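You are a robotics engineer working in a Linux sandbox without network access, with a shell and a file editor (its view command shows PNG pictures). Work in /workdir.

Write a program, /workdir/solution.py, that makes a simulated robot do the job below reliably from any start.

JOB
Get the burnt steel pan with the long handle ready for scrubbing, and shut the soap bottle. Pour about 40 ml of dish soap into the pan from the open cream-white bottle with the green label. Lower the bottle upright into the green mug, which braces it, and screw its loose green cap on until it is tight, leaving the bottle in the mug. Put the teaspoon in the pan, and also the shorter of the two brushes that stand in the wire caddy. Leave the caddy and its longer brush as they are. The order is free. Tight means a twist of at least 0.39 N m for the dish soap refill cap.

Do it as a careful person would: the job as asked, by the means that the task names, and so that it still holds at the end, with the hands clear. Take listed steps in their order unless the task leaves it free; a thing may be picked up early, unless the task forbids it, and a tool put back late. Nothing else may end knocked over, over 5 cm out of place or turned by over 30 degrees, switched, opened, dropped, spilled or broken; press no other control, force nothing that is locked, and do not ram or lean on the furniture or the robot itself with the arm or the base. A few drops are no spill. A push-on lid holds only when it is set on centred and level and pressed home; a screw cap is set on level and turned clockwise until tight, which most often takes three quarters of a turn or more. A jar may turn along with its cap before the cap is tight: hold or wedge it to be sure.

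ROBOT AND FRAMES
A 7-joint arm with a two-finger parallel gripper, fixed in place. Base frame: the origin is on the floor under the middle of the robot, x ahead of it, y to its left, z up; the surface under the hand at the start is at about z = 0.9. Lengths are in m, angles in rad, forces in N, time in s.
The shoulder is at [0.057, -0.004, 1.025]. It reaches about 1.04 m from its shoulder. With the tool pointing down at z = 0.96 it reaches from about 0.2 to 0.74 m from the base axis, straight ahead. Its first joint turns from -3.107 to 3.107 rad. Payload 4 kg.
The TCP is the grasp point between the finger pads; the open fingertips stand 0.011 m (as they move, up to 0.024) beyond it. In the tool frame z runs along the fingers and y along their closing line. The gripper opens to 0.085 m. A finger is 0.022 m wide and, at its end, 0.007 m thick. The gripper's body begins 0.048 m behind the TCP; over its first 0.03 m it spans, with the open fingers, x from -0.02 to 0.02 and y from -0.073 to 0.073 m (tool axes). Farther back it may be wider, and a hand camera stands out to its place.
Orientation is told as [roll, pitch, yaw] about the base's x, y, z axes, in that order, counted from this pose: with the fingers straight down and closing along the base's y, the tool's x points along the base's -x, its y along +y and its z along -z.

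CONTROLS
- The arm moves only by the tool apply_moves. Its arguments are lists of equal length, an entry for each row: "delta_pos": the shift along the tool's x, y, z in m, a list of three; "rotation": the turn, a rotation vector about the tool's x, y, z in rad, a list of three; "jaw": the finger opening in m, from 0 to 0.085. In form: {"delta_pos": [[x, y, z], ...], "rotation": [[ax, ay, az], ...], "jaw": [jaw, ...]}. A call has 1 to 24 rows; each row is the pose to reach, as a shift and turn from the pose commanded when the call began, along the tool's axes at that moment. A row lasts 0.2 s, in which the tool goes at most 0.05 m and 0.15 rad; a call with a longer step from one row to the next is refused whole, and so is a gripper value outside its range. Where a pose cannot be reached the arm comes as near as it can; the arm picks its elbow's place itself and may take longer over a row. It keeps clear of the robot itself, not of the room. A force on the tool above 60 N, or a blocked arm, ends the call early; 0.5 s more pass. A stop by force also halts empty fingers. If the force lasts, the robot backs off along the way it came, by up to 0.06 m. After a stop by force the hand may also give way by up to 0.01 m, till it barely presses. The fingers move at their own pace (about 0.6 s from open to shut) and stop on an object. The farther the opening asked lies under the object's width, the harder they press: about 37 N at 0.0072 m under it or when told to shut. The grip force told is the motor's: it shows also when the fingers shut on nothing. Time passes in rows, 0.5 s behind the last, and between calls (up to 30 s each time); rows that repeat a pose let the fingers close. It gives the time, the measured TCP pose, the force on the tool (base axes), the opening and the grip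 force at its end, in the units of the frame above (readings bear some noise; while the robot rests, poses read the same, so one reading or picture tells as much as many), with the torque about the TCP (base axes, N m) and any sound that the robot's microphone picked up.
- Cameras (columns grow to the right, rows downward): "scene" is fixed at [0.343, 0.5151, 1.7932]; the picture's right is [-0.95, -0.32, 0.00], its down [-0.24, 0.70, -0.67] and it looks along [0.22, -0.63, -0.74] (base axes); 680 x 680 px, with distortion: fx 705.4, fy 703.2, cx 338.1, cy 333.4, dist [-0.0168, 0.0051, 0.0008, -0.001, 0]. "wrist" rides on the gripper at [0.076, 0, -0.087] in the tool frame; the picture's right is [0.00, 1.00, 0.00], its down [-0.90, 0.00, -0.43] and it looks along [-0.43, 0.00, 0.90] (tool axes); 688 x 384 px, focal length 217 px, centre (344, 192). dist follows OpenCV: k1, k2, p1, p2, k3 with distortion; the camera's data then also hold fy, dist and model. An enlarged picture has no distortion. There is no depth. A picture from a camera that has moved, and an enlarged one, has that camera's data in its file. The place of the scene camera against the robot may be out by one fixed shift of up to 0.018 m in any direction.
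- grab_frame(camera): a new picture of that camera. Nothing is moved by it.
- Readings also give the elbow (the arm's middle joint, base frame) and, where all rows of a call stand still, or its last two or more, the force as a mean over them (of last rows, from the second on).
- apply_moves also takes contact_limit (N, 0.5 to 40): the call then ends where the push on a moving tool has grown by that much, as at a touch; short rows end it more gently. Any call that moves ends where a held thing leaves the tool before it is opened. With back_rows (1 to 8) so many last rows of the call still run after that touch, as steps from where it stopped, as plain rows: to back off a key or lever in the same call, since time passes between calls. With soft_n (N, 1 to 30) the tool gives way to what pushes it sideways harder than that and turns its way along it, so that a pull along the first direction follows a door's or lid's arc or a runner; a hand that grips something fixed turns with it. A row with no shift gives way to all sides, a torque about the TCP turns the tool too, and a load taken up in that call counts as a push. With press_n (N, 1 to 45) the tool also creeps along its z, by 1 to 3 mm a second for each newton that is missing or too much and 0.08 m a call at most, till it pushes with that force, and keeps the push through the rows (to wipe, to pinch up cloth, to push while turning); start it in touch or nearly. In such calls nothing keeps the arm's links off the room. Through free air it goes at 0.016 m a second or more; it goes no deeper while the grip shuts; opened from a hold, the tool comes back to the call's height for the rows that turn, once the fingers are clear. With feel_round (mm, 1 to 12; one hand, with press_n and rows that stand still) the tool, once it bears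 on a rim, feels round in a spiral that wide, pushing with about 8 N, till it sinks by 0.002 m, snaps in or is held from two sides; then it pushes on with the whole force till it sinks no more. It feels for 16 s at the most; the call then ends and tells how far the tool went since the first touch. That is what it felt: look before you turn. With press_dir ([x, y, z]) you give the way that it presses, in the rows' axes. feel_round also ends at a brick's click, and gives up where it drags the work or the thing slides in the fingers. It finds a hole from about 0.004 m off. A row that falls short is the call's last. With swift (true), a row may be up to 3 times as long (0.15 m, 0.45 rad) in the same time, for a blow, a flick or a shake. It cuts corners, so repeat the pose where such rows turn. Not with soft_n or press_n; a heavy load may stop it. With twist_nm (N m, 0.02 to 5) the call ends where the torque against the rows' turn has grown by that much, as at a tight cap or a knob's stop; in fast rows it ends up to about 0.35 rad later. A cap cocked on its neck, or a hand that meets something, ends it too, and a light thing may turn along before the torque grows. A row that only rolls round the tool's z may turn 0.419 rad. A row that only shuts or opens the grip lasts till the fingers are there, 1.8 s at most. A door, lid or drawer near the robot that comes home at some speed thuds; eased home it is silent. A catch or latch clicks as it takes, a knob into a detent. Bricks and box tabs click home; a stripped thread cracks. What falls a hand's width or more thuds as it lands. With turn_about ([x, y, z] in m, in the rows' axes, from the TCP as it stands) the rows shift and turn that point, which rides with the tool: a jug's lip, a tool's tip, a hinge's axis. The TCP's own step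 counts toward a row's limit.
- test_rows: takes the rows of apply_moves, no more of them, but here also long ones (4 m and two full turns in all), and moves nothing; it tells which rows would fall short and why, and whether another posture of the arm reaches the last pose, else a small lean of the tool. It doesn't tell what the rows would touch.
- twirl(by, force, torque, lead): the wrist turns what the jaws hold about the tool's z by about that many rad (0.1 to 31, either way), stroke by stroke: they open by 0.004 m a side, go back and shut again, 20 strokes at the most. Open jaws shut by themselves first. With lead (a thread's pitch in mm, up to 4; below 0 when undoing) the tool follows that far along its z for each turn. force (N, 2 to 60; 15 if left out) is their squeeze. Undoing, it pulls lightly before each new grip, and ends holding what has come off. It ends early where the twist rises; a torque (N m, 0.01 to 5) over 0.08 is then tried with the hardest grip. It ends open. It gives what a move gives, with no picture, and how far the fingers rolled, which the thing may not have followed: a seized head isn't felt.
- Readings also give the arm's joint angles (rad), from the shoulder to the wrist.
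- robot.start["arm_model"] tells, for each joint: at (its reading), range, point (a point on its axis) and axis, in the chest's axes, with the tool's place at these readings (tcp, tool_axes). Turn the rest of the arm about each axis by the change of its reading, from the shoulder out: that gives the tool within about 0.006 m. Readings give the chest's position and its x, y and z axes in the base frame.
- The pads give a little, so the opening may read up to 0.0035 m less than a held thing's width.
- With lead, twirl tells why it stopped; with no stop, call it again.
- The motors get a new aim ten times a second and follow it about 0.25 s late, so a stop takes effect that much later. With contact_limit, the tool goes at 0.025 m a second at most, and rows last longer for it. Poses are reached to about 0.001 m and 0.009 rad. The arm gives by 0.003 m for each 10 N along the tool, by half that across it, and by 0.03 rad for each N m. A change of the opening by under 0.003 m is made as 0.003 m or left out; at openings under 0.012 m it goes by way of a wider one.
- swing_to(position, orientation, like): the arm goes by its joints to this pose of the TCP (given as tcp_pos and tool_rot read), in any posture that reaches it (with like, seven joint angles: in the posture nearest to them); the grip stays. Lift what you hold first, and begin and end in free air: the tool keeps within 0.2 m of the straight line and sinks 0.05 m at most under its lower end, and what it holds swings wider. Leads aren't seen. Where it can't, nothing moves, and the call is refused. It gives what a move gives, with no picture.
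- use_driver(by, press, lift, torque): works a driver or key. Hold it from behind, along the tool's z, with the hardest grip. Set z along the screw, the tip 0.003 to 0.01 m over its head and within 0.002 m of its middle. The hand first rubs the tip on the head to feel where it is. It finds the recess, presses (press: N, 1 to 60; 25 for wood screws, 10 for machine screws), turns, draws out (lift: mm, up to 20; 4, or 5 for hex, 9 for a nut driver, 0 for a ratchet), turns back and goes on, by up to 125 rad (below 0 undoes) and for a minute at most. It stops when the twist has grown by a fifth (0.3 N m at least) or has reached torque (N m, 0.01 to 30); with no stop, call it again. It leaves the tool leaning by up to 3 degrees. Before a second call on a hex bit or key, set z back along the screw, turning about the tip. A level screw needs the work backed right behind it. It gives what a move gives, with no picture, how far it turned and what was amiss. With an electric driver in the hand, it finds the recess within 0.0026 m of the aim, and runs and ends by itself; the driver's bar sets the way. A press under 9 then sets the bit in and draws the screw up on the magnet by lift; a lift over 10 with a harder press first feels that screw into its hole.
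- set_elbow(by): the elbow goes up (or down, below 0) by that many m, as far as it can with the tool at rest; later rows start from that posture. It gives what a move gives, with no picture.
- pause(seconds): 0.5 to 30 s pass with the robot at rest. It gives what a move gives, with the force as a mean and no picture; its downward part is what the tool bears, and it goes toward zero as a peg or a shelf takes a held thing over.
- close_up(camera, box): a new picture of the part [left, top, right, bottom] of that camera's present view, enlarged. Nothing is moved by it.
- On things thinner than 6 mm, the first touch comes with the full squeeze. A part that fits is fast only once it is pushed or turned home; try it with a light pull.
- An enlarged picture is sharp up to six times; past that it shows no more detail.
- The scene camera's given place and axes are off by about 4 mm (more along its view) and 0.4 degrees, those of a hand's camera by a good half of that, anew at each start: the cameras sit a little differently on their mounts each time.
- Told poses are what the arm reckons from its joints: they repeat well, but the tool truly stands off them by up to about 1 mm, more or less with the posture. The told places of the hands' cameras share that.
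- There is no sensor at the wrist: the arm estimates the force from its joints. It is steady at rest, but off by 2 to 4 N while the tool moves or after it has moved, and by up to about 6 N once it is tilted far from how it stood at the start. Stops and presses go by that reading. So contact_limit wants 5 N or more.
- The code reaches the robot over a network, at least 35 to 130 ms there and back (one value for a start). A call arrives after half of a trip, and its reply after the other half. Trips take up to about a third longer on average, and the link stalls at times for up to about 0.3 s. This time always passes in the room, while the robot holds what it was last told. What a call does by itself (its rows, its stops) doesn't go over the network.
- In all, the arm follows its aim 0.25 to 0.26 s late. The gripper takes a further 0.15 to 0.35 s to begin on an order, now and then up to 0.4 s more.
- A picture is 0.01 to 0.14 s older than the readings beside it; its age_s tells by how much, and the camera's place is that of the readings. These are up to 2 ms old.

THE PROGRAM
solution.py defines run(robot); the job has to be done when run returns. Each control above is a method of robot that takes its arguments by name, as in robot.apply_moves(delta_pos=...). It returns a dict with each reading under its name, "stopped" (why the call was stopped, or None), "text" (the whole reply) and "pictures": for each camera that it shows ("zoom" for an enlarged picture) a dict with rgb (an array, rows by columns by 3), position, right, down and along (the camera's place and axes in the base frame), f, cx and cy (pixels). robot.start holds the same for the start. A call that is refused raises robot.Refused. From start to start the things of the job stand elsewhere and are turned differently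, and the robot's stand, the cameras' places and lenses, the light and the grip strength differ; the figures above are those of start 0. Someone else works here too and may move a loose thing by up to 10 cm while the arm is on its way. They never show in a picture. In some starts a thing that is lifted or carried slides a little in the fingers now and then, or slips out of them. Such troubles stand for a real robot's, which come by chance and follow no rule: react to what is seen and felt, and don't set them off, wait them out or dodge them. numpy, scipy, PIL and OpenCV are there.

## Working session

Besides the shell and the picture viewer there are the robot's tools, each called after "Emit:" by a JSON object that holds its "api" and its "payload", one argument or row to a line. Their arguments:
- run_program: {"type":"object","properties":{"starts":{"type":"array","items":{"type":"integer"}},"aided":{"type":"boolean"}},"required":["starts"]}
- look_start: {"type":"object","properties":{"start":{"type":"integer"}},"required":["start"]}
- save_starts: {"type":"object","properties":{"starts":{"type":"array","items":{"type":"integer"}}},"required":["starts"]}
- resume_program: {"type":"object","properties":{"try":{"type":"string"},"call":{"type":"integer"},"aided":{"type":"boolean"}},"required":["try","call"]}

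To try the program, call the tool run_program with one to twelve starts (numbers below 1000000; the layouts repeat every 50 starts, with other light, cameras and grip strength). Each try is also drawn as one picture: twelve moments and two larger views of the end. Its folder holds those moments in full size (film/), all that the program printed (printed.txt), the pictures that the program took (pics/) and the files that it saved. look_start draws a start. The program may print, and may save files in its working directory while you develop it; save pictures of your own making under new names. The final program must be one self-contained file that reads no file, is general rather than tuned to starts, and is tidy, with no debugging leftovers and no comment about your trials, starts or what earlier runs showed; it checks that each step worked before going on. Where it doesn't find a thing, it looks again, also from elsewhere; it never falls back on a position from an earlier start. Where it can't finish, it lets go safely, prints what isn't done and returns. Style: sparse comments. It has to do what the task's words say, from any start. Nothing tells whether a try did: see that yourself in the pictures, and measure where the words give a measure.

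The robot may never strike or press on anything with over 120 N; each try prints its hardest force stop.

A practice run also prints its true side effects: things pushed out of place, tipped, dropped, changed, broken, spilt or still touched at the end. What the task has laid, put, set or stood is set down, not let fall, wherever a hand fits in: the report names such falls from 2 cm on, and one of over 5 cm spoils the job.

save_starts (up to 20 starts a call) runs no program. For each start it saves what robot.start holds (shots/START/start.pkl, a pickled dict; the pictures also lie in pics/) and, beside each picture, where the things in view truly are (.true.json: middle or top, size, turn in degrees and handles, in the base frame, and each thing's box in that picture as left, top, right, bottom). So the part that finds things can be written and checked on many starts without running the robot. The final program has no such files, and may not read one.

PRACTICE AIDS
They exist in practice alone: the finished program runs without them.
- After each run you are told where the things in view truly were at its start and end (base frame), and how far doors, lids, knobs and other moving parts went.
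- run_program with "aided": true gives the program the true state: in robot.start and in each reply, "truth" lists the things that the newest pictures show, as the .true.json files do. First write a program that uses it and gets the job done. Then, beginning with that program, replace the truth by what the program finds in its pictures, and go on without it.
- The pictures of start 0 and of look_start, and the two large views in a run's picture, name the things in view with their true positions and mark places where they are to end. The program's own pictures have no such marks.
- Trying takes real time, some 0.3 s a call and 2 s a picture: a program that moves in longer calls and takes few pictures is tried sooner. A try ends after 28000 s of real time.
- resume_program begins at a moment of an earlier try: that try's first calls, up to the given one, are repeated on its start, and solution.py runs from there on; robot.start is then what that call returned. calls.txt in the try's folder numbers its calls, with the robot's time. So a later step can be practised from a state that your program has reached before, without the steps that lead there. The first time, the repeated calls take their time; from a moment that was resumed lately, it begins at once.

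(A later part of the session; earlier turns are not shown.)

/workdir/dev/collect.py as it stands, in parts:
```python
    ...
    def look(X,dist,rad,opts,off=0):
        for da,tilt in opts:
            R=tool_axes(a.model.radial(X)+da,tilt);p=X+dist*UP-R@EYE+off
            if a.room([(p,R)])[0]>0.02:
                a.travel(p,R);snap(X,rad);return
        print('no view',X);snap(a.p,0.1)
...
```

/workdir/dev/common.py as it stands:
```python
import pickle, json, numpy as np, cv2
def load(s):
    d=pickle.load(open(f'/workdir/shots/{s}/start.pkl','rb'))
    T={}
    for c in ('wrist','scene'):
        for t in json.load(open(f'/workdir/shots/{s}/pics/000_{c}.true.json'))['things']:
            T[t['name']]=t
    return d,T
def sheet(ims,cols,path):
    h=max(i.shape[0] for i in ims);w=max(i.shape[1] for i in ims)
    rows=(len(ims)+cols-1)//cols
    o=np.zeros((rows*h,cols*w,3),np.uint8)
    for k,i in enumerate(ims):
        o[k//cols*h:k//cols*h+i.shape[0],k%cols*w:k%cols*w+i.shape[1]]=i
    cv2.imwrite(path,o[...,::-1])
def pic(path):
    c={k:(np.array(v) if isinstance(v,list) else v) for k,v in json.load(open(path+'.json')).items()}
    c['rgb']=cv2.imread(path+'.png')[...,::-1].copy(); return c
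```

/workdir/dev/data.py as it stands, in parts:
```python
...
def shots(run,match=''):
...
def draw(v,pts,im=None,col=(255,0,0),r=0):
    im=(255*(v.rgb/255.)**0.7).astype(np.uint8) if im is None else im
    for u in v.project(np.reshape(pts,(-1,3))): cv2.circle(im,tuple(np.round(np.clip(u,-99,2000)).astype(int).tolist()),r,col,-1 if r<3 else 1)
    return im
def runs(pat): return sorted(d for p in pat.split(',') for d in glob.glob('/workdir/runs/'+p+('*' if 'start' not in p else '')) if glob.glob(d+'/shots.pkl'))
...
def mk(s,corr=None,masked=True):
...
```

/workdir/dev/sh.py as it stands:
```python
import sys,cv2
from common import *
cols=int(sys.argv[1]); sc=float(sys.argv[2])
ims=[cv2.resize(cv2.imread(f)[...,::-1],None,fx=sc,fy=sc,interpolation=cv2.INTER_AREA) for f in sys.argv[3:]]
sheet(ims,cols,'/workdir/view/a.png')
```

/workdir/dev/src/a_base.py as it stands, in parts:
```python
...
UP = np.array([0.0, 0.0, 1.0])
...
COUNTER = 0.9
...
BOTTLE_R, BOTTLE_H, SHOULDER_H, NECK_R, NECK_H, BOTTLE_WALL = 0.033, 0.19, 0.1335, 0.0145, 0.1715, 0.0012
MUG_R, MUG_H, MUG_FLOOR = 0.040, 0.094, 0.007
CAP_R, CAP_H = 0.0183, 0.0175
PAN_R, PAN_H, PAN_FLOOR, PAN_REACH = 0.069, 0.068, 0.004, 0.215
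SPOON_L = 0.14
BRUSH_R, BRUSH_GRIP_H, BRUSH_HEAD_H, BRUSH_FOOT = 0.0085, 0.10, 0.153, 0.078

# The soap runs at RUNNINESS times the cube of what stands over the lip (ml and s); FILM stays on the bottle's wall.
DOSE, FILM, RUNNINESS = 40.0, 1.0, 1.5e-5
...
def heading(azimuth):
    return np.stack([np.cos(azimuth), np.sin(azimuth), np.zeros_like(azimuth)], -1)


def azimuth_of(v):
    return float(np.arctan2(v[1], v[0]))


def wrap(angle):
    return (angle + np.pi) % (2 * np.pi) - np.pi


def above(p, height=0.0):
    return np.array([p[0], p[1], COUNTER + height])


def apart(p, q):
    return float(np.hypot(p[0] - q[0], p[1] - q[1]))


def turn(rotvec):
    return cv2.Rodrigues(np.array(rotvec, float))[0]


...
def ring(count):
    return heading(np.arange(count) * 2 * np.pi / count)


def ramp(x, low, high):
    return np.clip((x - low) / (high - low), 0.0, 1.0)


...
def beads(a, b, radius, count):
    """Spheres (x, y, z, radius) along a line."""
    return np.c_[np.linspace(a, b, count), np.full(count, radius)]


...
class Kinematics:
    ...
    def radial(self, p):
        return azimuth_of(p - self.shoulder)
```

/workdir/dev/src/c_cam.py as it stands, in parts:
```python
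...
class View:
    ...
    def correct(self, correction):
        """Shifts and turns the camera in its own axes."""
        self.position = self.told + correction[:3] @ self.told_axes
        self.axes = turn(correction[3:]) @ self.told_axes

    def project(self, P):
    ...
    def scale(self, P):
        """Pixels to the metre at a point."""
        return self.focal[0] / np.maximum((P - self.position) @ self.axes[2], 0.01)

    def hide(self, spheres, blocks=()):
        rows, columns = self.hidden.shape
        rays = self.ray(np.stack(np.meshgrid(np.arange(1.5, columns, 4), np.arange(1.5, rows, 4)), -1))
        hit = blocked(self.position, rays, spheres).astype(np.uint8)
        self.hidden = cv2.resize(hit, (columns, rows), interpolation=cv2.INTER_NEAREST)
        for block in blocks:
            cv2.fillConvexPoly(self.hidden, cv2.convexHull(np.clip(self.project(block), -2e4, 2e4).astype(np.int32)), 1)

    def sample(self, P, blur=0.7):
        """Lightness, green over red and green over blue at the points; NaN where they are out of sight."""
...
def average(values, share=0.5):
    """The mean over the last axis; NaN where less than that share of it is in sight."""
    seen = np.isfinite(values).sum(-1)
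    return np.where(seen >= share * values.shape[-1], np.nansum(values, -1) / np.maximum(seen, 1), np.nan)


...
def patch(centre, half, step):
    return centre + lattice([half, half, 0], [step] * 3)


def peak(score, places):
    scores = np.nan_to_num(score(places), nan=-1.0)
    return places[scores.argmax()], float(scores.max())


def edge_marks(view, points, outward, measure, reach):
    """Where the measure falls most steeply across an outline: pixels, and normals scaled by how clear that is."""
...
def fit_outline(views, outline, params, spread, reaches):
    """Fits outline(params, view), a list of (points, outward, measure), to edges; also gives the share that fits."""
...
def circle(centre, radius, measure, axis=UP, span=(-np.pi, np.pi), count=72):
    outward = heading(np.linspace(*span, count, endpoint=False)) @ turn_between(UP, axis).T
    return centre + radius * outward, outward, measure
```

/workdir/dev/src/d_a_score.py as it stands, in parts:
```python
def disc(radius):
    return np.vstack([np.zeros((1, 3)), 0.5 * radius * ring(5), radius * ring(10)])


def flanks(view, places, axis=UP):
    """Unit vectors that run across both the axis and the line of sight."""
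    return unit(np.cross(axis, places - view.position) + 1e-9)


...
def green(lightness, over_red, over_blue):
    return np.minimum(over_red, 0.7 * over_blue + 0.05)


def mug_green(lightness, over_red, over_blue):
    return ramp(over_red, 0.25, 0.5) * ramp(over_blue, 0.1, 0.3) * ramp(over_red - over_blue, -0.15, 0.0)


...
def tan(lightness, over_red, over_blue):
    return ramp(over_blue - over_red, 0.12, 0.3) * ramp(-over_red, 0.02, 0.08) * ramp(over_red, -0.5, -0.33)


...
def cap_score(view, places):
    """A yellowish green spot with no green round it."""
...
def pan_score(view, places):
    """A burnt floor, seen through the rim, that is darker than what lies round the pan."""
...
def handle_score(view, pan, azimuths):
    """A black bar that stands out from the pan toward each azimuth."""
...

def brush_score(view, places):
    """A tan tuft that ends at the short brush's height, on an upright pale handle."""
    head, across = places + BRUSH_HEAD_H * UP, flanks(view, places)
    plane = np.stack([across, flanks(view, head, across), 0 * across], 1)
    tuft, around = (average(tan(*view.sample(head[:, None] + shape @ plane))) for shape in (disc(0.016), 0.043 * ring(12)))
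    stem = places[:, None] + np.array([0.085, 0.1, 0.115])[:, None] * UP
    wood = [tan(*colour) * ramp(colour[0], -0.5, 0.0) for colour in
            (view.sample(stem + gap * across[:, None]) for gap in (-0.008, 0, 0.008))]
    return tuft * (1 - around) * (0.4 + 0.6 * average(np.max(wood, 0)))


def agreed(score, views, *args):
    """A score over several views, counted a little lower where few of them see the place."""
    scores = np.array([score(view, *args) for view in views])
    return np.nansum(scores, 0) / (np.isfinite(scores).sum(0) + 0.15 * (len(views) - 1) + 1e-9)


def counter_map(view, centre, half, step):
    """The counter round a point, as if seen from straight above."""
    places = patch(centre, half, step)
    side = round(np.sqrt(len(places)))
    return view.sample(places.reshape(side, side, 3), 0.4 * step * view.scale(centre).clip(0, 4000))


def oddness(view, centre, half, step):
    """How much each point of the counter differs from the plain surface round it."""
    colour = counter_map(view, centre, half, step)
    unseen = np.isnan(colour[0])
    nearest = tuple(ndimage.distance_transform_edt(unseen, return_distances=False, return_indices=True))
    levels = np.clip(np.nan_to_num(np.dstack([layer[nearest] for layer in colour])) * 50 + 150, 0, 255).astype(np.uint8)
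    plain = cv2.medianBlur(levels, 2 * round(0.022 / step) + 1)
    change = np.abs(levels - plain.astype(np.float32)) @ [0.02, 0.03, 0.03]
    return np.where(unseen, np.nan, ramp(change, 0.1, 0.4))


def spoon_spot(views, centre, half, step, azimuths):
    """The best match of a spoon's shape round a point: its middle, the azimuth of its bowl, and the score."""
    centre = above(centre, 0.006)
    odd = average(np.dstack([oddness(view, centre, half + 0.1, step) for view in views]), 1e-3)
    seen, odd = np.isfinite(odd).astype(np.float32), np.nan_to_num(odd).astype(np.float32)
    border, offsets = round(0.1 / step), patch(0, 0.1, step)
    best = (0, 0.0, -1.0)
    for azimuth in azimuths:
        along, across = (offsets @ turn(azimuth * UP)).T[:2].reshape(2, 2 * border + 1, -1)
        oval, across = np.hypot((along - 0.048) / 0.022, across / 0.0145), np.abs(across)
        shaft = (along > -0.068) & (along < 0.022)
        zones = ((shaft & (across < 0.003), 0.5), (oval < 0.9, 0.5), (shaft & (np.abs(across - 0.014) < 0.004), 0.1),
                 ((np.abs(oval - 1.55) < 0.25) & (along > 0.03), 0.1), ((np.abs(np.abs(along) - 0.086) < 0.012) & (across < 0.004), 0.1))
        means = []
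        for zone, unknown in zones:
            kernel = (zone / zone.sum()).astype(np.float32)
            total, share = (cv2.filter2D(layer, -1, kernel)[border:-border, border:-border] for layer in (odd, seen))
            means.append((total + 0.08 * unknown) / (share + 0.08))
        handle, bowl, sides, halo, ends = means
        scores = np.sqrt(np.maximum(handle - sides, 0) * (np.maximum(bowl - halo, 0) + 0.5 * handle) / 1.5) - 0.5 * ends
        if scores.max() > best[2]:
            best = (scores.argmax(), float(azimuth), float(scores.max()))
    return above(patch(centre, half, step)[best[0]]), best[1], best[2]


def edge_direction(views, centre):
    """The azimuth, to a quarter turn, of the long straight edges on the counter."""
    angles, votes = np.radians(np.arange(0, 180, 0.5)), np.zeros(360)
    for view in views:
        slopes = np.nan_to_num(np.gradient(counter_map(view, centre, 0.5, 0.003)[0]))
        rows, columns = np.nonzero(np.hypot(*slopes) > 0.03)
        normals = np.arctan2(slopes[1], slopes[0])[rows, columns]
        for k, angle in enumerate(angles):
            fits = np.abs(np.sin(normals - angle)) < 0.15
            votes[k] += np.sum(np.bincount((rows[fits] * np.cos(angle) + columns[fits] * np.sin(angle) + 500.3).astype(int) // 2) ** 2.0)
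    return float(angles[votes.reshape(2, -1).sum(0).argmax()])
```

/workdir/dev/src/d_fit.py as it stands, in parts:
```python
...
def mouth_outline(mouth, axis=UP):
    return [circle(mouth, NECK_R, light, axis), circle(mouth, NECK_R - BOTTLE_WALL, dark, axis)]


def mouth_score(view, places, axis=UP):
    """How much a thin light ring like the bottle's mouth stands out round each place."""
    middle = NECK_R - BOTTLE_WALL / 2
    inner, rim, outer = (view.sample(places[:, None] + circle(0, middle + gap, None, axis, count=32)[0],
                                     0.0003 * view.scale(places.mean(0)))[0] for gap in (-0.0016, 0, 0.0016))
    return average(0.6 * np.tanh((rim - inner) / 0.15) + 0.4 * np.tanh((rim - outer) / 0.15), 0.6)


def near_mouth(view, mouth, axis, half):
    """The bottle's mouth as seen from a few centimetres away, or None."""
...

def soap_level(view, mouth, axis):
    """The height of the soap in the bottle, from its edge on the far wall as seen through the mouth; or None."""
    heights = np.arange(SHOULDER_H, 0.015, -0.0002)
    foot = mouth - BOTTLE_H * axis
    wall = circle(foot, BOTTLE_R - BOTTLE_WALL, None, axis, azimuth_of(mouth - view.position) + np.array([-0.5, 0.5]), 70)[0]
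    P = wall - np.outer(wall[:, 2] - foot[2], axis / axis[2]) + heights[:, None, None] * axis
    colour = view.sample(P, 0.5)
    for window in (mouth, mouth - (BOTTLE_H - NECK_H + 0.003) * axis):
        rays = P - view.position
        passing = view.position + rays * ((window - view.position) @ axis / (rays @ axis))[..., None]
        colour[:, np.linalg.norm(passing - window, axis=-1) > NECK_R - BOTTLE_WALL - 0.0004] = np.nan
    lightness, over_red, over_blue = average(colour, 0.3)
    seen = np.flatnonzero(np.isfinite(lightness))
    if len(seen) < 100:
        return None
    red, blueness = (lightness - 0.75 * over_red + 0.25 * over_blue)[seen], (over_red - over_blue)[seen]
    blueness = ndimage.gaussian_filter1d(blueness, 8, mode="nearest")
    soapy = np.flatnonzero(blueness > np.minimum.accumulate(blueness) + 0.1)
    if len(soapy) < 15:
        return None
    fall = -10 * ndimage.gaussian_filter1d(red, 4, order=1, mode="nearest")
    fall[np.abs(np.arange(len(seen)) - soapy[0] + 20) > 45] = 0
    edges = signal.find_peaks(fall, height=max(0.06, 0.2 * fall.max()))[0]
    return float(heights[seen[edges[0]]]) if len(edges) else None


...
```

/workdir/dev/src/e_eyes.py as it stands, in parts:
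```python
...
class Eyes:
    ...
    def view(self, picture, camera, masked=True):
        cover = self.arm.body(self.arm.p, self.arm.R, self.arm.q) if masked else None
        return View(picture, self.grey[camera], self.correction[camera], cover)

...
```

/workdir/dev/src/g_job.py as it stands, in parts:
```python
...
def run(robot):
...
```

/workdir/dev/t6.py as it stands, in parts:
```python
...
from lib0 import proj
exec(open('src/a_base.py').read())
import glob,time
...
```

View /workdir/view/a.png

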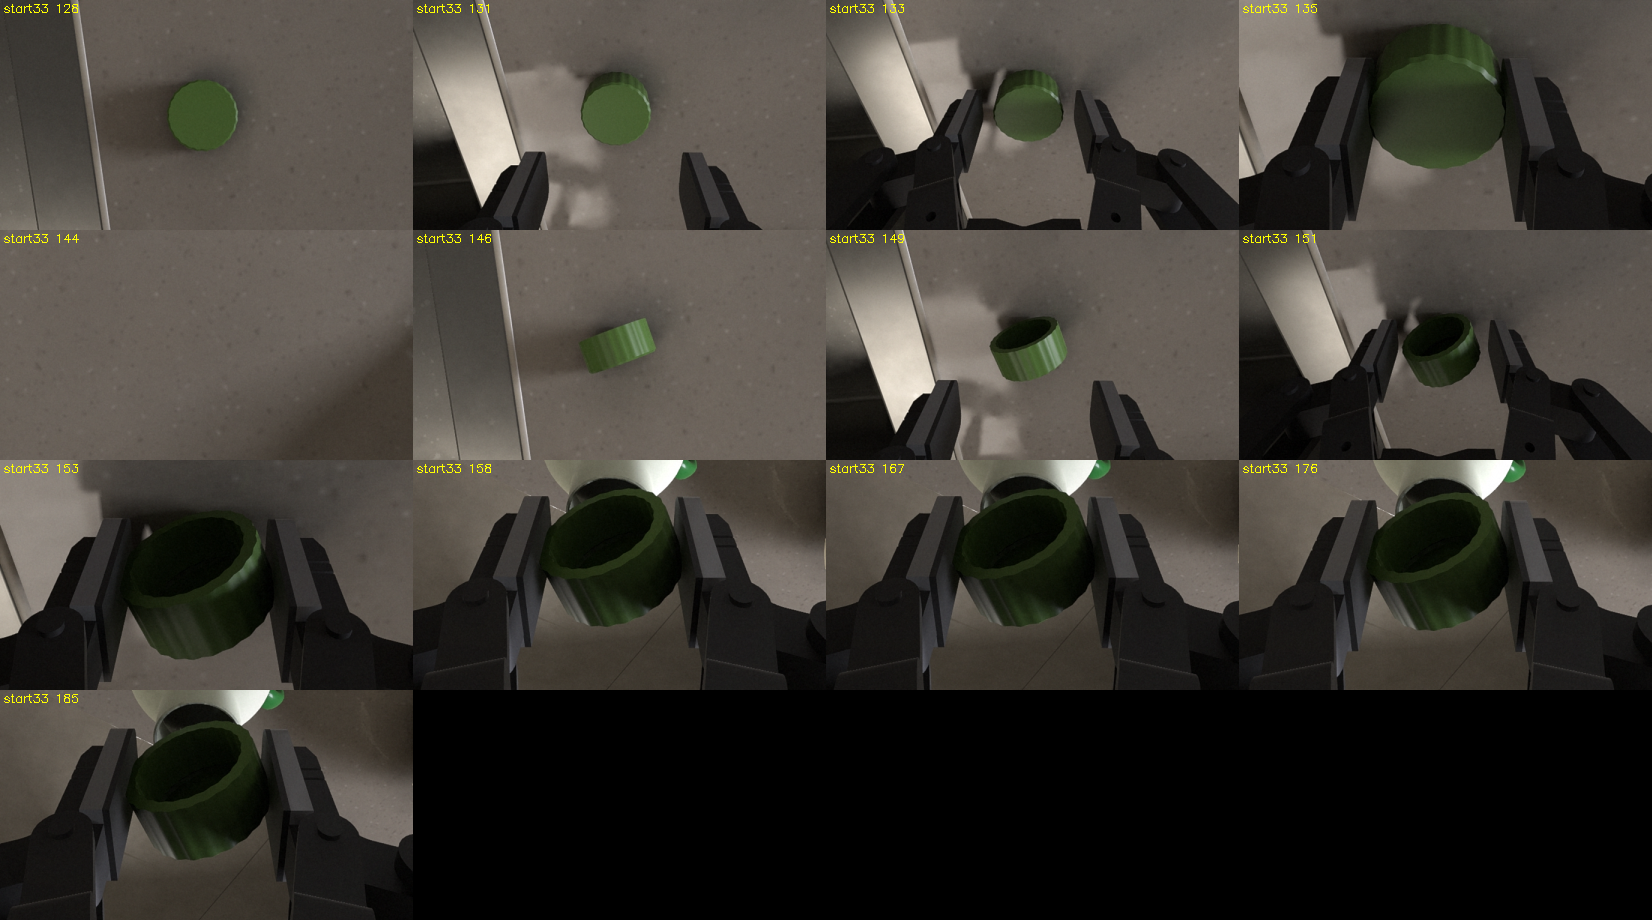

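```bash
cd /workdir/dev; python - <<'E'
s=open('src/c_cam.py').read()
s=s.replace("self.hidden = cv2.resize(hit, (columns, rows), interpolation=cv2.INTER_NEAREST)","self.hidden |= cv2.resize(hit, (columns, rows), interpolation=cv2.INTER_NEAREST)\n        self.blurred = {}")
open('src/c_cam.py','w').write(s)
s=open('src/d_a_score.py').read()
a=s.index('def spoon_spot');b=s.index('def edge_direction')
s=s[:a]+'''def spoon_scores(views, centre, half, step, azimuths):
    """For each place of a patch, how well a spoon's shape matches there, and the azimuth of its bowl."""
    odd = np.array([oddness(view, above(centre, 0.006), half + 0.102, step) for view in views], np.float32)
    looks = np.isfinite(odd).sum(0).astype(np.float32)
    seen, odd = np.sign(looks), np.nansum(odd, 0) / (looks + 0.1 * (len(views) - 1) + 1e-6)
    border, offsets = round(0.102 / step), patch(0, 0.102, step)
    scores = []
    for azimuth in azimuths:
        along, across = (offsets @ turn(azimuth * UP)).T[:2].reshape(2, 2 * border + 1, -1)
        oval, across = np.hypot((along - 0.048) / 0.022, across / 0.0145), np.abs(across)
        shaft = (along > -0.068) & (along < 0.022)
        zones = [(shaft & (across < 0.003), 0.5), (oval < 0.9, 0.5), (shaft & (np.abs(across - 0.011) < 0.005), 0.1),
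                 ((np.abs(oval - 1.4) < 0.3) & (along > 0.03), 0.1)]
        zones += [((np.abs(along - end) < 0.012) & (across < 0.004), 0.1) for end in (-0.085, 0.085)]
        means = []
        for zone, unknown in zones:
            kernel = (zone / zone.sum()).astype(np.float32)
            total, share = (cv2.filter2D(layer, -1, kernel)[border:-border, border:-border] for layer in (odd, seen))
            means.append((total + 0.08 * unknown) / (share + 0.08))
        handle, bowl, sides, halo, *ends = means
        shape = np.maximum(handle - sides, 0) * np.maximum(bowl - halo + 0.3 * handle, 0) / 1.3
        scores.append((np.sqrt(shape) * (1 - 0.6 * np.max(ends, 0))).ravel())
    return np.max(scores, 0), azimuths[np.argmax(scores, 0)]


'''+s[b:]
a=s.index('def brush_score');b=s.index('def agreed')
s=s[:a]+'''def tuft_score(view, heads):
    """A tan ball of a brush head's size."""
    across = flanks(view, heads)
    plane = np.stack([across, flanks(view, heads, across), 0 * across], 1)
    tuft, around = (average(tan(*view.sample(heads[:, None] + shape @ plane, 0.002 * view.scale(heads.mean(0)).clip(0, 2000))))
                    for shape in (disc(0.017), 0.04 * ring(12)))
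    return tuft * (1 - 0.8 * around)


def wood_score(view, points, axis):
    """A pale rod of the brush handle's width through each point."""
    across = flanks(view, points, axis)
    left, first, second, right = (view.sample(points + gap * BRUSH_R * across) for gap in (-1.35, -0.6, 0.6, 1.35))
    steps = [np.sqrt(np.sum((np.array([1, 3, 3]) * (a - b).T) ** 2, -1)).T for a, b in ((first, left), (second, right))]
    return average(tan(*(first + second) / 2) * ramp(steps, 0.1, 0.45).mean(0) * ramp(first + second - left - right, -0.6, 0.2)[0])


def caddy_score(view, places):
    """Two tufts side by side, the lower of them over the place."""
    taller = [tuft_score(view, places + LONG_HEAD_H * UP + shift) for shift in 0.04 * ring(6)]
    return tuft_score(view, places + BRUSH_HEAD_H * UP) * (0.5 + 0.5 * np.nan_to_num(taller, nan=0.4).max(0))


'''+s[b:]
s+='''

# For each thing: its score in wide pictures, and the least score that is worth a closer look.
LOOKS = {"bottle": (bottle_score, 0.3), "mug": (mug_score, 0.25), "cap": (cap_score, 0.25), "pan": (pan_score, 0.2),
         "caddy": (caddy_score, 0.15), "spoon": (None, 0.25),
         "brush": (lambda view, places: tuft_score(view, places + 0.02 * UP), 0.3)}


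def search(name, views, centre, half, allowed):
    """The likeliest of the allowed places for a thing, its facing there and the score; or None."""
    score, least = LOOKS[name]
    step = 0.003 if name == "spoon" else 0.01
    half = step * round(half / step)
    places, azimuths = patch(above(centre), half, step), np.radians(np.arange(0.0, 360.0, 6.0))
    scores, facings, free = np.zeros(len(places)), np.zeros(len(places)), allowed(places)
    if name == "spoon":
        scores, facings = spoon_scores(views, centre, half, step, azimuths)
        scores = scores * free
    elif free.any():
        scores[free] = agreed(score, views, places[free])
    if name == "pan":
        floors, scores = scores, np.zeros(len(places))
        for k in np.argsort(-floors)[:300]:
            handles = agreed(handle_score, views, places[k], azimuths)
            scores[k], facings[k] = floors[k] * (0.3 + 0.7 * handles.max()), azimuths[handles.argmax()]
    best = scores.argmax()
    return (places[best], facings[best], scores[best]) if scores[best] > least else None
'''
open('src/d_a_score.py','w').write(s)
s=open('src/a_base.py').read()
s=s.replace("0.153, 0.078\n","0.153, 0.078\nLONG_HEAD_H = 0.21\n")
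open('src/a_base.py','w').write(s)
E
cat > tc.py <<'E'
from data import *
import warnings;warnings.simplefilter('error',RuntimeWarning)
for k in LOOKS: LOOKS[k]=(LOOKS[k][0],0)
for r in runs(sys.argv[1]):
    S=list(shots(r,'survey/outlook|survey/frame'));V=[mk(s) for s in S];W=[v for v,s in zip(V,S) if s.cam!='scene'];s=S[-1]
    sh=s.arm.model.shoulder;sc=V[-1];ahead=s.arm.model.radial(sc.position+sc.axes[2]*(COUNTER-sc.position[2])/sc.axes[2,2])
    def ok(P): d=np.hypot(*(P-sh).T[:2]);return (d>0.12)&(d<0.95)
    o=s.run[9:]+' ';t0=time.time();c=sh+0.42*heading(ahead-0.3)
    s.at['caddy']=s.at['caddy']+0.014*np.cross(UP,s.inward)-0.01*s.inward
    for n in sys.argv[2].split(',') if len(sys.argv)>2 else ('bottle','mug','pan','caddy','cap','spoon'):
        vs=V if n in('mug',) else W
        p,a,x=search(n,vs,c,0.6,ok);y=search(n,vs,c,0.6,lambda P:ok(P)&(np.hypot(*(P-s.at[n]).T[:2])>0.06))[2]
        o+='%s %2.0f %s%.2f/%.2f | '%(n,1000*apart(p,s.at[n]),'(%.0f) '%np.degrees(wrap(a-s.facing[n])) if n in('pan','spoon') else '',x,y)
        if n=='bottle':
            for v in V: v.hide(np.vstack([beads(p+0.03*UP,p+0.135*UP,0.037,6),[[*(p+0.175*UP),0.024]]]))
    a=edge_direction(W,above(sh+0.45*heading(ahead)))
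    print(o,'%.1f'%np.degrees(wrap(4*(a-azimuth_of(s.inward)))/4))
E
export OMP_NUM_THREADS=1; time python tc.py 025 2>&1 | tail
```

```text
14 bottle  9 0.54/0.30 | mug  3 0.68/0.31 | pan 13 (3) 0.72/0.32 | caddy 13 0.45/0.33 | cap  6 0.90/0.43 | spoon  2 (0) 0.63/0.48 |  0.0
22 bottle 15 0.55/0.44 | mug  5 0.68/0.14 | pan 18 (-7) 0.71/0.36 | caddy 266 0.49/0.49 | cap  4 0.90/0.27 | spoon  3 (-3) 0.61/0.51 |  0.0
28 bottle  4 0.70/0.31 | mug 11 0.68/0.13 | pan 22 (6) 0.61/0.32 | caddy 19 0.52/0.35 | cap  1 0.87/0.28 | spoon  2 (-1) 0.56/0.54 |  0.0
3 bottle  1 0.60/0.29 | mug  3 0.61/0.09 | pan 24 (-4) 0.76/0.30 | caddy  9 0.47/0.33 | cap  2 0.87/0.38 | spoon  4 (1) 0.62/0.48 |  0.5
33 bottle  6 0.50/0.33 | mug  5 0.70/0.26 | pan  4 (-4) 0.76/0.39 | caddy  8 0.44/0.34 | cap  3 0.87/0.51 | spoon  4 (4) 0.62/0.52 |  0.0
35 bottle  8 0.60/0.29 | mug  4 0.61/0.19 | pan 24 (-8) 0.67/0.37 | caddy 10 0.46/0.29 | cap  7 0.90/0.44 | spoon 578 (-150) 0.47/0.47 |  0.0
40 bottle  5 0.67/0.42 | mug  1 0.58/0.17 | pan  7 (6) 0.55/0.30 | caddy 12 0.52/0.29 | cap  5 0.89/0.32 | spoon  5 (1) 0.61/0.47 |  0.0
7 bottle  3 0.60/0.34 | mug 10 0.62/0.09 | pan  8 (6) 0.58/0.28 | caddy  5 0.52/0.38 | cap 10 0.87/0.31 | spoon 955 (-53) 0.48/0.48 |  0.0
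real	2m40.838s
user	2m41.639s
sys	0m3.321s
```

```bash
cd /workdir/dev; cat > r6.py <<'E'
from data import *
for k in LOOKS: LOOKS[k]=(LOOKS[k][0],0)
ims=[];n=sys.argv[2]
for r in runs(sys.argv[1]):
    S=list(shots(r,'survey/outlook'));W=[mk(s) for s in S];s=S[-1];sh=s.arm.model.shoulder;bad=[]
    def ok(P):
        d=np.hypot(*(P-sh).T[:2]);m=(d>0.12)&(d<0.95)
        for b in bad: m&=np.hypot(*(P-b).T[:2])>0.08
        return m
    for k in range(3):
        p,a,x=search(n,W,s.at['cap'],0.6,ok);bad.append(p);h=0.15 if n=='caddy' else 0.005
        P=patch(above(p,h),0.11,0.0015).reshape(147,147,3);t=[]
        for v in sorted(W,key=lambda v:np.isnan(v.sample(P)[0]).sum())[:2]:
            im=cv2.remap(v.rgb,v.project(P).astype(np.float32),None,1);t.append((255*(im/255.)**0.6).astype(np.uint8))
        im=np.vstack(t);cv2.putText(im,'%s %.2f'%(s.run[9:],x),(3,12),0,0.45,(255,255,0));ims.append(im)
sheet(ims,12,'/workdir/view/%s.png'%n)
E
export OMP_NUM_THREADS=1; R=025_start22,025_start35,025_start7,025_start28; (python r6.py $R spoon & python r6.py $R caddy; wait) 2>&1 | tail; python sh.py 1 1 ../view/spoon.png ../view/caddy.png
```

```text
(no output)
```

View /workdir/view/a.png

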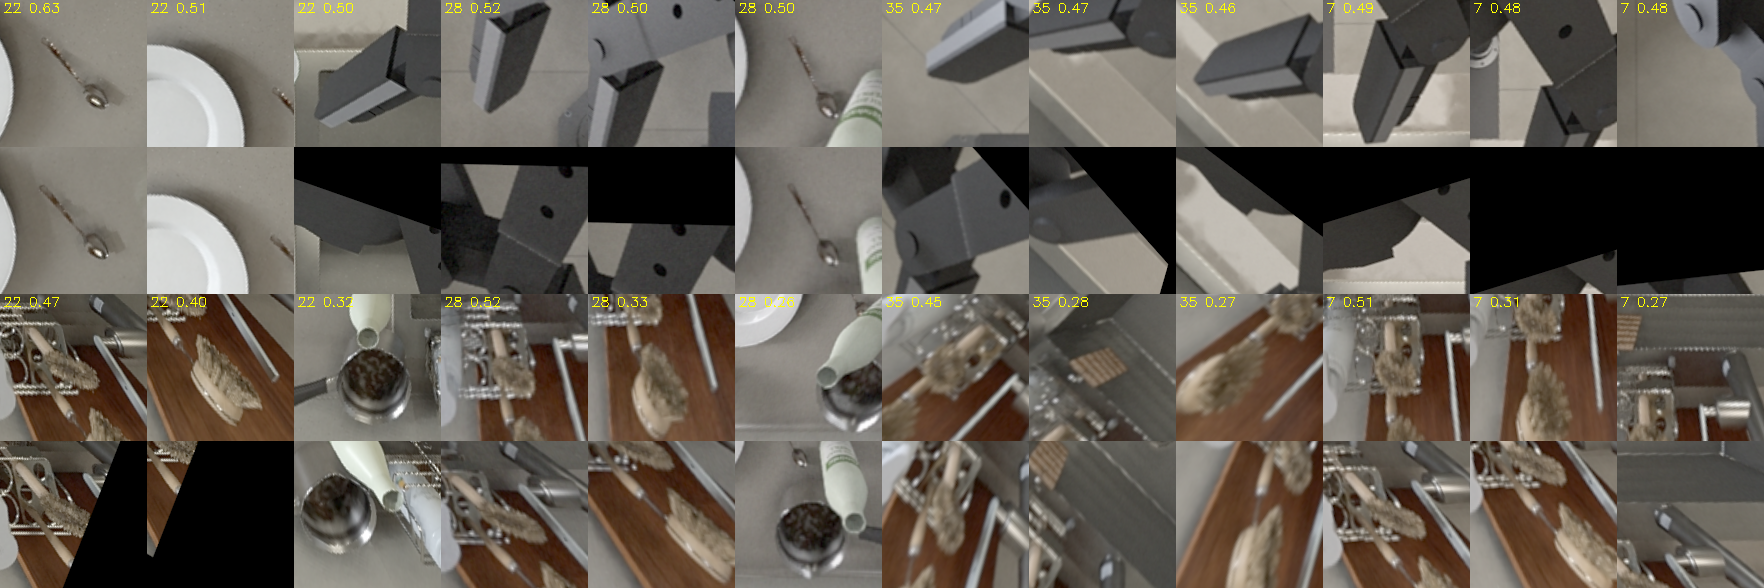

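```bash
cd /workdir/dev; python - <<'E'
s=open('src/d_a_score.py').read()
s=s.replace('''        zones = [(shaft & (across < 0.003), 0.5), (oval < 0.9, 0.5), (shaft & (np.abs(across - 0.011) < 0.005), 0.1),
                 ((np.abs(oval - 1.4) < 0.3) & (along > 0.03), 0.1)]
        zones += [((np.abs(along - end) < 0.012) & (across < 0.004), 0.1) for end in (-0.085, 0.085)]
        means = []
        for zone, unknown in zones:''','''        zones = [shaft & (across < 0.003), oval < 0.9, shaft & (np.abs(across - 0.011) < 0.005),
                 (np.abs(oval - 1.4) < 0.3) & (along > 0.03)]
        zones += [(np.abs(along - end) < 0.012) & (across < 0.004) for end in (-0.085, 0.085)]
        means = []
        for zone in zones:''').replace("(total + 0.08 * unknown) / (share + 0.08)","(total + 0.012) / (share + 0.08)")
s=s.replace('''    return np.where(unseen, np.nan, ramp(change, 0.1, 0.4))''','''    uneven = cv2.morphologyEx(plain[..., 0], cv2.MORPH_GRADIENT, np.ones((2 * round(0.005 / step) + 1,) * 2)) / 50
    return np.where(unseen, np.nan, ramp(change - 0.7 * uneven, 0.06, 0.3))''')
s=s.replace("(0.5 + 0.5 * np.nan_to_num(taller, nan=0.4).max(0))","(0.25 + 0.75 * np.nan_to_num(taller, nan=0.3).max(0))")
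open('src/d_a_score.py','w').write(s)
s=open('src/d_fit.py').read()
a=s.index('def soap_level')
s=s[:a]+'''def fit_bottle(view, foot):
    mouth, score = peak(lambda places: mouth_score(view, places), patch(foot + BOTTLE_H * UP, 0.028, 0.0007))
    if score < 0.45:
        return None
    xy = fit_outline([view], lambda x, _: mouth_outline(np.r_[x, mouth[2]]), mouth[:2], [0.002] * 2, (0.001, 0.0005))[0]
    return np.r_[xy, foot[2]], 0.0, score


def glazed(lightness, over_red, over_blue):
    return over_red


def mug_outline(place):
    return [circle(above(place, MUG_H - 0.001), MUG_R - 0.0006, glazed)]


def mug_rim_score(view, places):
    """How much a thin green ring with a light inside stands out round each place."""
    blur = 0.0006 * view.scale(places.mean(0))
    inner, rim, outer = (view.sample(places[:, None] + MUG_H * UP + (MUG_R + gap) * ring(32), blur) for gap in (-0.005, -0.0015, 0.002))
    return average(ramp(rim[1] - inner[1], 0.02, 0.12) * (0.5 + 0.5 * ramp(rim[1] - outer[1], 0.02, 0.12)))


def fit_mug(view, place):
    place, score = peak(lambda places: mug_rim_score(view, places), patch(place, 0.03, 0.0012))
    handles = np.nan_to_num(average(mug_green(*view.sample(place + 0.07 * UP + 0.058 * ring(72)[:, None] + disc(0.007)))))
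    if score < 0.4:
        return None
    xy = fit_outline([view], lambda x, _: mug_outline(x), place[:2], [0.003] * 2, (0.002, 0.001))[0]
    return above(xy), azimuth_of(ring(72)[handles.argmax()]), score


def pan_rim_score(view, places):
    """How clearly the edges of the pan's rim and floor show round each place."""
    blur = 0.0008 * view.scale(places.mean(0))
    gap = max(0.0025, 1.5 / view.scale(places.mean(0)))
    rim = np.array([view.sample(places[:, None] + PAN_H * UP + (PAN_R + side * gap) * ring(40), blur)[0] for side in (-1, 0, 1)])
    floor, wall = (view.sample(places[:, None] + PAN_FLOOR * UP + (PAN_FLOOR_R + side * gap) * ring(40), blur)[0] for side in (-1, 1))
    return (average(ramp(np.ptp(rim, axis=0), 0.05, 0.35), 0.25) + np.nan_to_num(average(ramp(wall - floor, 0.05, 0.35), 0.25))) / 2


def fit_pan(view, place, half=0.036):
    for half, step in ((half, 0.003), (0.004, 0.0005)):
        place, score = peak(lambda places: pan_score(view, places) * pan_rim_score(view, places), patch(place, half, step))
    azimuths = np.radians(np.arange(0.0, 360.0, 2.0))
    handles = np.nan_to_num(handle_score(view, place, azimuths))
    facing = azimuth_of((handles > 0.8 * handles.max()) @ heading(azimuths)) if handles.max() > 0.35 else None
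    return (place, facing, score) if score > 0.3 else None


def cap_outline(view, foot, axis=UP):
    """The cap's outline: its lower edge on the side that faces the camera, its upper edge on the other."""
    points, outward, _ = circle(foot, CAP_R - 0.0003, None, axis)
    away = np.sum((view.position - points) * outward, axis=1) < 0
    return points + np.outer(away, CAP_H * axis), outward


def fit_cap(view, place):
    """The cap on the counter; the facing is that of its axis where it lies on its side."""
    place, score = peak(lambda places: cap_score(view, places), patch(place, 0.03, 0.003))
    if score < 0.4:
        return None
    level = above(place, CAP_H / 2)
    tint = green(*counter_map(view, level, 0.04, 0.0005))
    ground, full = np.nanpercentile(tint, [30, 97])
    labels, _ = ndimage.label(ndimage.binary_opening(tint > ground + 0.3 * (full - ground), iterations=2))
    if not labels.any():
        return None
    cells = np.argwhere(labels == np.bincount(labels[labels > 0]).argmax()).astype(np.int32)
    shape = cv2.moments(cv2.convexHull(cells))
    middle = level + np.r_[0.0005 * np.array([shape["m10"], shape["m01"]]) / shape["m00"] - 0.04, 0]
    spreads, axes = np.linalg.eigh([[shape["mu20"], shape["mu11"]], [shape["mu11"], shape["mu02"]]])
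    narrow = 2 * 0.0005 * np.sqrt(spreads[0] / shape["m00"])
    if narrow > 0.88 * CAP_R:
        return above(middle), None, narrow
    sight = view.position - middle
    return above(middle + sight * (CAP_R - CAP_H / 2) / sight[2]), azimuth_of(axes[:, 0]), narrow


def fit_spoon(view, place, facing):
    for half, step, turns in ((0.03, 0.002, np.arange(0.0, 360.0, 6.0)), (0.005, 0.001, np.arange(-6.0, 6.1, 1.5))):
        scores, facings = spoon_scores([view], place, half, step, facing + np.radians(turns))
        place, facing = patch(place, half, step)[scores.argmax()], facings[scores.argmax()]
    return (place, facing, scores.max()) if scores.max() > 0.3 else None


'''+s[a:]
open('src/d_fit.py','w').write(s)
s=open('src/a_base.py').read()
s=s.replace("PAN_R, PAN_H, PAN_FLOOR, PAN_REACH = 0.069, 0.068, 0.004, 0.215","PAN_R, PAN_H, PAN_FLOOR, PAN_FLOOR_R, PAN_REACH = 0.069, 0.068, 0.004, 0.063, 0.215")
open('src/a_base.py','w').write(s)
E
cat > tm.py <<'E'
from data import *
import warnings;warnings.simplefilter('error',RuntimeWarning)
n=sys.argv[2];rng=np.random.default_rng(0)
for r in runs(sys.argv[1]):
    o=r.split('start')[-1]+': ';c=corr(r.split('/')[-1]) if 'corr' in globals() else None
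    for s in shots(r,sys.argv[3] if len(sys.argv)>3 else '(check:%s|calibrate)/glance:%s'%(n,n)):
        v=mk(s,c);g=s.at[n]+np.r_[rng.uniform(-.01,.01,2),0]
        f=globals()['fit_'+n](v,g,*([s.facing[n]+0.1] if n=='spoon' else []))
        if f is None: o+='NONE%d | '%s.n;continue
        o+='%.1f,%.1f %s%.3g | '%(*(1000*(f[0]-s.at[n])[:2]),'' if n=='bottle' or f[1] is None else '(%.0f) '%np.degrees(wrap(f[1]-s.facing[n])),round(f[2],2 if f[2]>0.05 else 4))
    print(o)
E
export OMP_NUM_THREADS=1; for n in mug pan; do python tm.py 025 $n 2>&1 | tail -8; done;  python tc.py 025 caddy,spoon 2>&1 | tail
```

```text
14: 0.1,0.4 (-3) 0.96 | -0.2,0.1 (-3) 0.96 | -0.4,1.1 (-3) 0.97 | 
22: -1.7,-0.6 (-0) 0.97 | -0.6,1.1 (-0) 0.96 | -1.7,2.4 (-0) 0.97 | 
28: -1.6,-0.5 (-4) 0.97 | 0.7,-0.0 (-4) 0.97 | 0.9,1.5 (-4) 0.96 | 
3: 0.2,-1.3 (1) 0.97 | -0.9,-3.6 (1) 0.95 | -1.9,-1.1 (1) 0.95 | 
33: -0.5,0.9 (1) 0.95 | 2.1,1.9 (1) 0.91 | 2.4,0.9 (1) 0.89 | 
35: 1.0,-2.1 (5) 0.52 | 2.5,-0.5 (5) 0.51 | 2.0,-3.5 (5) 0.52 | 
40: -0.1,2.7 (3) 0.72 | 2.4,0.9 (-2) 0.77 | 1.7,-4.0 (3) 0.7 | 
7: 2.6,0.1 (1) 0.95 | 1.6,-2.9 (1) 0.86 | -0.6,-2.1 (1) 0.95 | 
14: -3.3,2.4 (0) 0.86 | 
22: 2.3,2.3 (1) 0.93 | 2.8,2.8 (1) 0.94 | 
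28: -4.4,-1.9 (-3) 0.93 | -4.6,-1.8 (-3) 0.95 | -2.2,-2.4 (-2) 0.66 | 
3: 5.1,-1.8 (2) 0.93 | 6.1,-3.5 (1) 0.92 | 2.8,-3.7 (2) 0.64 | 
33: 2.0,1.0 (1) 0.92 | 3.1,2.5 (0) 0.87 | 1.9,1.4 (1) 0.88 | 
35: 3.3,0.2 (1) 0.87 | 2.9,-0.4 (1) 0.86 | 
40: -2.8,1.5 0.94 | -1.2,-0.2 0.92 | -1.3,0.9 0.94 | -3.0,1.2 0.88 | -2.3,-0.2 0.66 | 
7: -2.3,-2.8 (-2) 0.95 | -3.1,-3.1 (-2) 0.93 | -2.6,-2.7 (-2) 0.65 | 
14 caddy 13 0.42/0.26 | spoon  2 (0) 0.56/0.36 |  0.0
22 caddy 11 0.34/0.30 | spoon  7 (-3) 0.58/0.36 |  0.0
28 caddy 19 0.49/0.32 | spoon  2 (-1) 0.48/0.38 |  0.0
3 caddy  9 0.44/0.27 | spoon  5 (1) 0.57/0.36 |  0.5
33 caddy 15 0.41/0.32 | spoon  4 (4) 0.55/0.47 |  0.0
35 caddy 10 0.41/0.26 | spoon  8 (0) 0.45/0.36 |  0.0
40 caddy 12 0.50/0.26 | spoon  5 (1) 0.56/0.35 |  0.0
7 caddy  5 0.48/0.30 | spoon  9 (7) 0.42/0.42 |  0.0
```

```bash
cd /workdir/dev; python - <<'E'
s=open('src/d_fit.py').read()
s=s.replace("ramp(rim[1] - inner[1], 0.02, 0.12) * (0.5 + 0.5 * ramp(rim[1] - outer[1], 0.02, 0.12))","ramp(rim[1] - inner[1], 0.015, 0.07) * (0.5 + 0.5 * ramp(rim[1] - outer[1], 0.015, 0.07))").replace("(-0.005, -0.0015, 0.002)","(-0.006, -0.0015, 0.003)")
s=s.replace('''def pan_rim_score''','''def camera_error(views, place):
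    """The shift and turn of the hand's camera that make its pictures of the mug agree."""
    def outline(x, view):
        view.correct(x[2:])
        return mug_outline(x)

    spread = [0.01] * 2 + [0.002] * 3 + [0.003] * 3
    return fit_outline(views, outline, np.r_[place[:2], np.zeros(6)], spread, (0.006, 0.003, 0.0015))[0][2:]


def pan_rim_score''')
open('src/d_fit.py','w').write(s)
E
cat >> data.py <<'E'
_c={}
def corr(run):
    if run not in _c:
        S=list(shots('/workdir/runs/'+run,'calibrate/glance'));V=[mk(s) for s in S]
        _c[run]=camera_error(V,np.mean([fit_mug(v,s.at['mug'])[0] for v,s in zip(V,S)],0))
    return _c[run]
E
cat > tcal.py <<'E'
from data import *
np.set_printoptions(precision=1,suppress=True,linewidth=200)
for r in runs(sys.argv[1]):
    n=r.split('/')[-1];c=corr(n);S=list(shots(r,'calibrate/glance'))
    F=[fit_outline([mk(s,c)],lambda x,_:[circle(above(x,MUG_H-0.001),x[2],glazed)],[*s.at['mug'][:2],0.0394],[.01]*3,(.003,.0015))[0]-[*s.at['mug'][:2],0.0394] for s in S]
    s=next(shots(r,'find:bottle'));m=near_mouth(mk(s,c),s.at['bottle']+BOTTLE_H*UP,UP,0.008)-s.at['bottle']-BOTTLE_H*UP
    s=next(shots(r,'held_mouth'));h=near_mouth(mk(s,c,False),s.at['bottle']+BOTTLE_H*UP,UP,0.008)
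    print(n[9:],1000*c,1000*np.ravel(F),'| top',1000*m,'held',1000*(h-s.at['bottle']-BOTTLE_H*UP),'y %.1f'%(1000*(s.R.T@(h-s.p))[1]))
E
export OMP_NUM_THREADS=1; python tcal.py 025 2>&1 | tail
```

```text
14 [-0.3 -9.6 -0.4 38.4  0.4 -0. ] [-0.5  1.2  0.1  0.2 -0.1  1.1 -0.5  1.3  0.1] | top [ 3.3 -0.  -2.4] held [6.6 6.2 2.3] y 0.2
22 [ 0.3 -9.4 -0.7 30.3  0.   3.3] [-1.1  0.9  0.1  0.6  0.5  1.  -1.2  1.   0.1] | top [ 3.2  0.5 -1.6] held [6.2 5.6 1.8] y 0.9
28 [  0.3 -11.4  -0.7  40.5  -0.2  -6.8] [ 0.6  0.   0.1  2.1 -0.6  1.1  0.6  0.1  0.1] | top [ 3.7 -2.8 -2.2] held [6.9 5.2 2. ] y -0.1
3 [-0.9 -8.6  0.4 35.9  0.5  0.4] [-0.3 -0.4  0.   0.5 -2.4  1.1 -0.3 -0.3  0.1] | top [ 3.1 -2.6 -2.1] held [6.5 4.2 1.1] y 0.8
33 [  1.6 -10.1   1.7  34.8  -0.8   4.3] [ 0.2 -0.4  0.1  0.9 -1.6  1.   0.3 -0.3  0.1] | top [ 3.3 -1.1 -2.5] held [7.2 3.7 1.7] y -0.8
35 [ 0.6 -9.9  7.2 29.1 -0.2 -0.6] [ 2.  -0.7  0.1  2.  -2.5  1.3  2.1 -0.7  0.1] | top [ 1.9 -3.1 -2.2] held [ 8.  -2.6  1.4] y -0.5
40 [ 2.3 -8.5  4.6 35.7 -0.7 -5.2] [-0.  -1.7  0.1  0.9 -2.7  1.   0.1 -1.6  0.1] | top [ 2.9 -2.2 -1.6] held [7.  2.8 2. ] y 0.8
7 [-1.6 -7.3  1.2 33.4  0.8 -2.9] [ 0.  -1.   0.1  1.2 -1.6  1.   0.  -0.9  0.1] | top [ 3.2 -1.5 -2.5] held [6.8 3.3 0.8] y 0.6
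```

```bash
cd /workdir/dev; sed 's/c=corr(n)/c=np.zeros(6)/' tcal.py > /tmp/t.py; cp /tmp/t.py t.py; python t.py 025 2>&1 | tail; cat > r7.py <<'E'
from data import *
r=runs('025_start14')[0];ims=[]
for c in (np.zeros(6),corr('025_start14')):
  for s in shots(r,'calibrate/glance'):
    v=mk(s,c);p=fit_mug(v,s.at['mug'])[0];im=draw(v,mug_outline(p)[0][0]);m,n,w=edge_marks(v,*mug_outline(p)[0],0.006)
    for u,x in zip(m,w): cv2.circle(im,tuple(u.round().astype(int).tolist()),1,(0,0,255) if x>.3 else (255,255,0),-1)
    ims.append(im[60:330,200:490])
sheet(ims,6,'/workdir/view/a.png')
E
python r7.py 2>&1 | tail
```

```text
14 [0. 0. 0. 0. 0. 0.] [-0.4  0.8  0.6 -0.  -0.4  0.6 -0.9  1.5  0.5] | top [-0.   0.3 -1.6] held [ 1.5  2.4 -1.4] y 0.4
22 [0. 0. 0. 0. 0. 0.] [-1.5 -1.   0.5 -0.9  1.3  0.4 -2.1  2.7  0.5] | top [-1.2  1.  -1.1] held [ 1.1  1.2 -2.1] y 0.6
28 [0. 0. 0. 0. 0. 0.] [-1.  -0.5  0.5  1.2  0.   0.5  1.5  1.6  0.6] | top [-1.  -1.5 -1.5] held [ 0.4  0.8 -2.7] y -0.4
3 [0. 0. 0. 0. 0. 0.] [ 0.7 -0.9  0.6 -0.2 -3.1  0.7 -1.4 -0.6  0.7] | top [ 0.4 -3.2 -0.5] held [ 2.3 -0.3 -1.3] y 1.6
33 [0. 0. 0. 0. 0. 0.] [-1.4  0.2  0.9  1.5  1.1  0.8  1.9  0.1  0.9] | top [0.2 2.2 0.5] held [-1.1  2.3 -0.2] y -2.5
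35 [0. 0. 0. 0. 0. 0.] [ 1.9  0.   1.9  3.4  1.8  2.   2.7 -1.3  1.8] | top [0.6 1.  6.3] held [-2.2  1.1  4.2] y -1.2
40 [0. 0. 0. 0. 0. 0.] [-1.2  1.5  1.4  1.5 -0.4  1.4  3.1 -3.3  1.3] | top [1.8 0.8 4.1] held [-1.4  1.4  3.4] y -1.5
7 [0. 0. 0. 0. 0. 0.] [ 2.  -0.5  0.7  0.9 -3.7  0.8 -1.1 -2.6  0.7] | top [ 1.2 -2.6 -0.3] held [ 2.6 -0.8 -0.2] y 2.1
```

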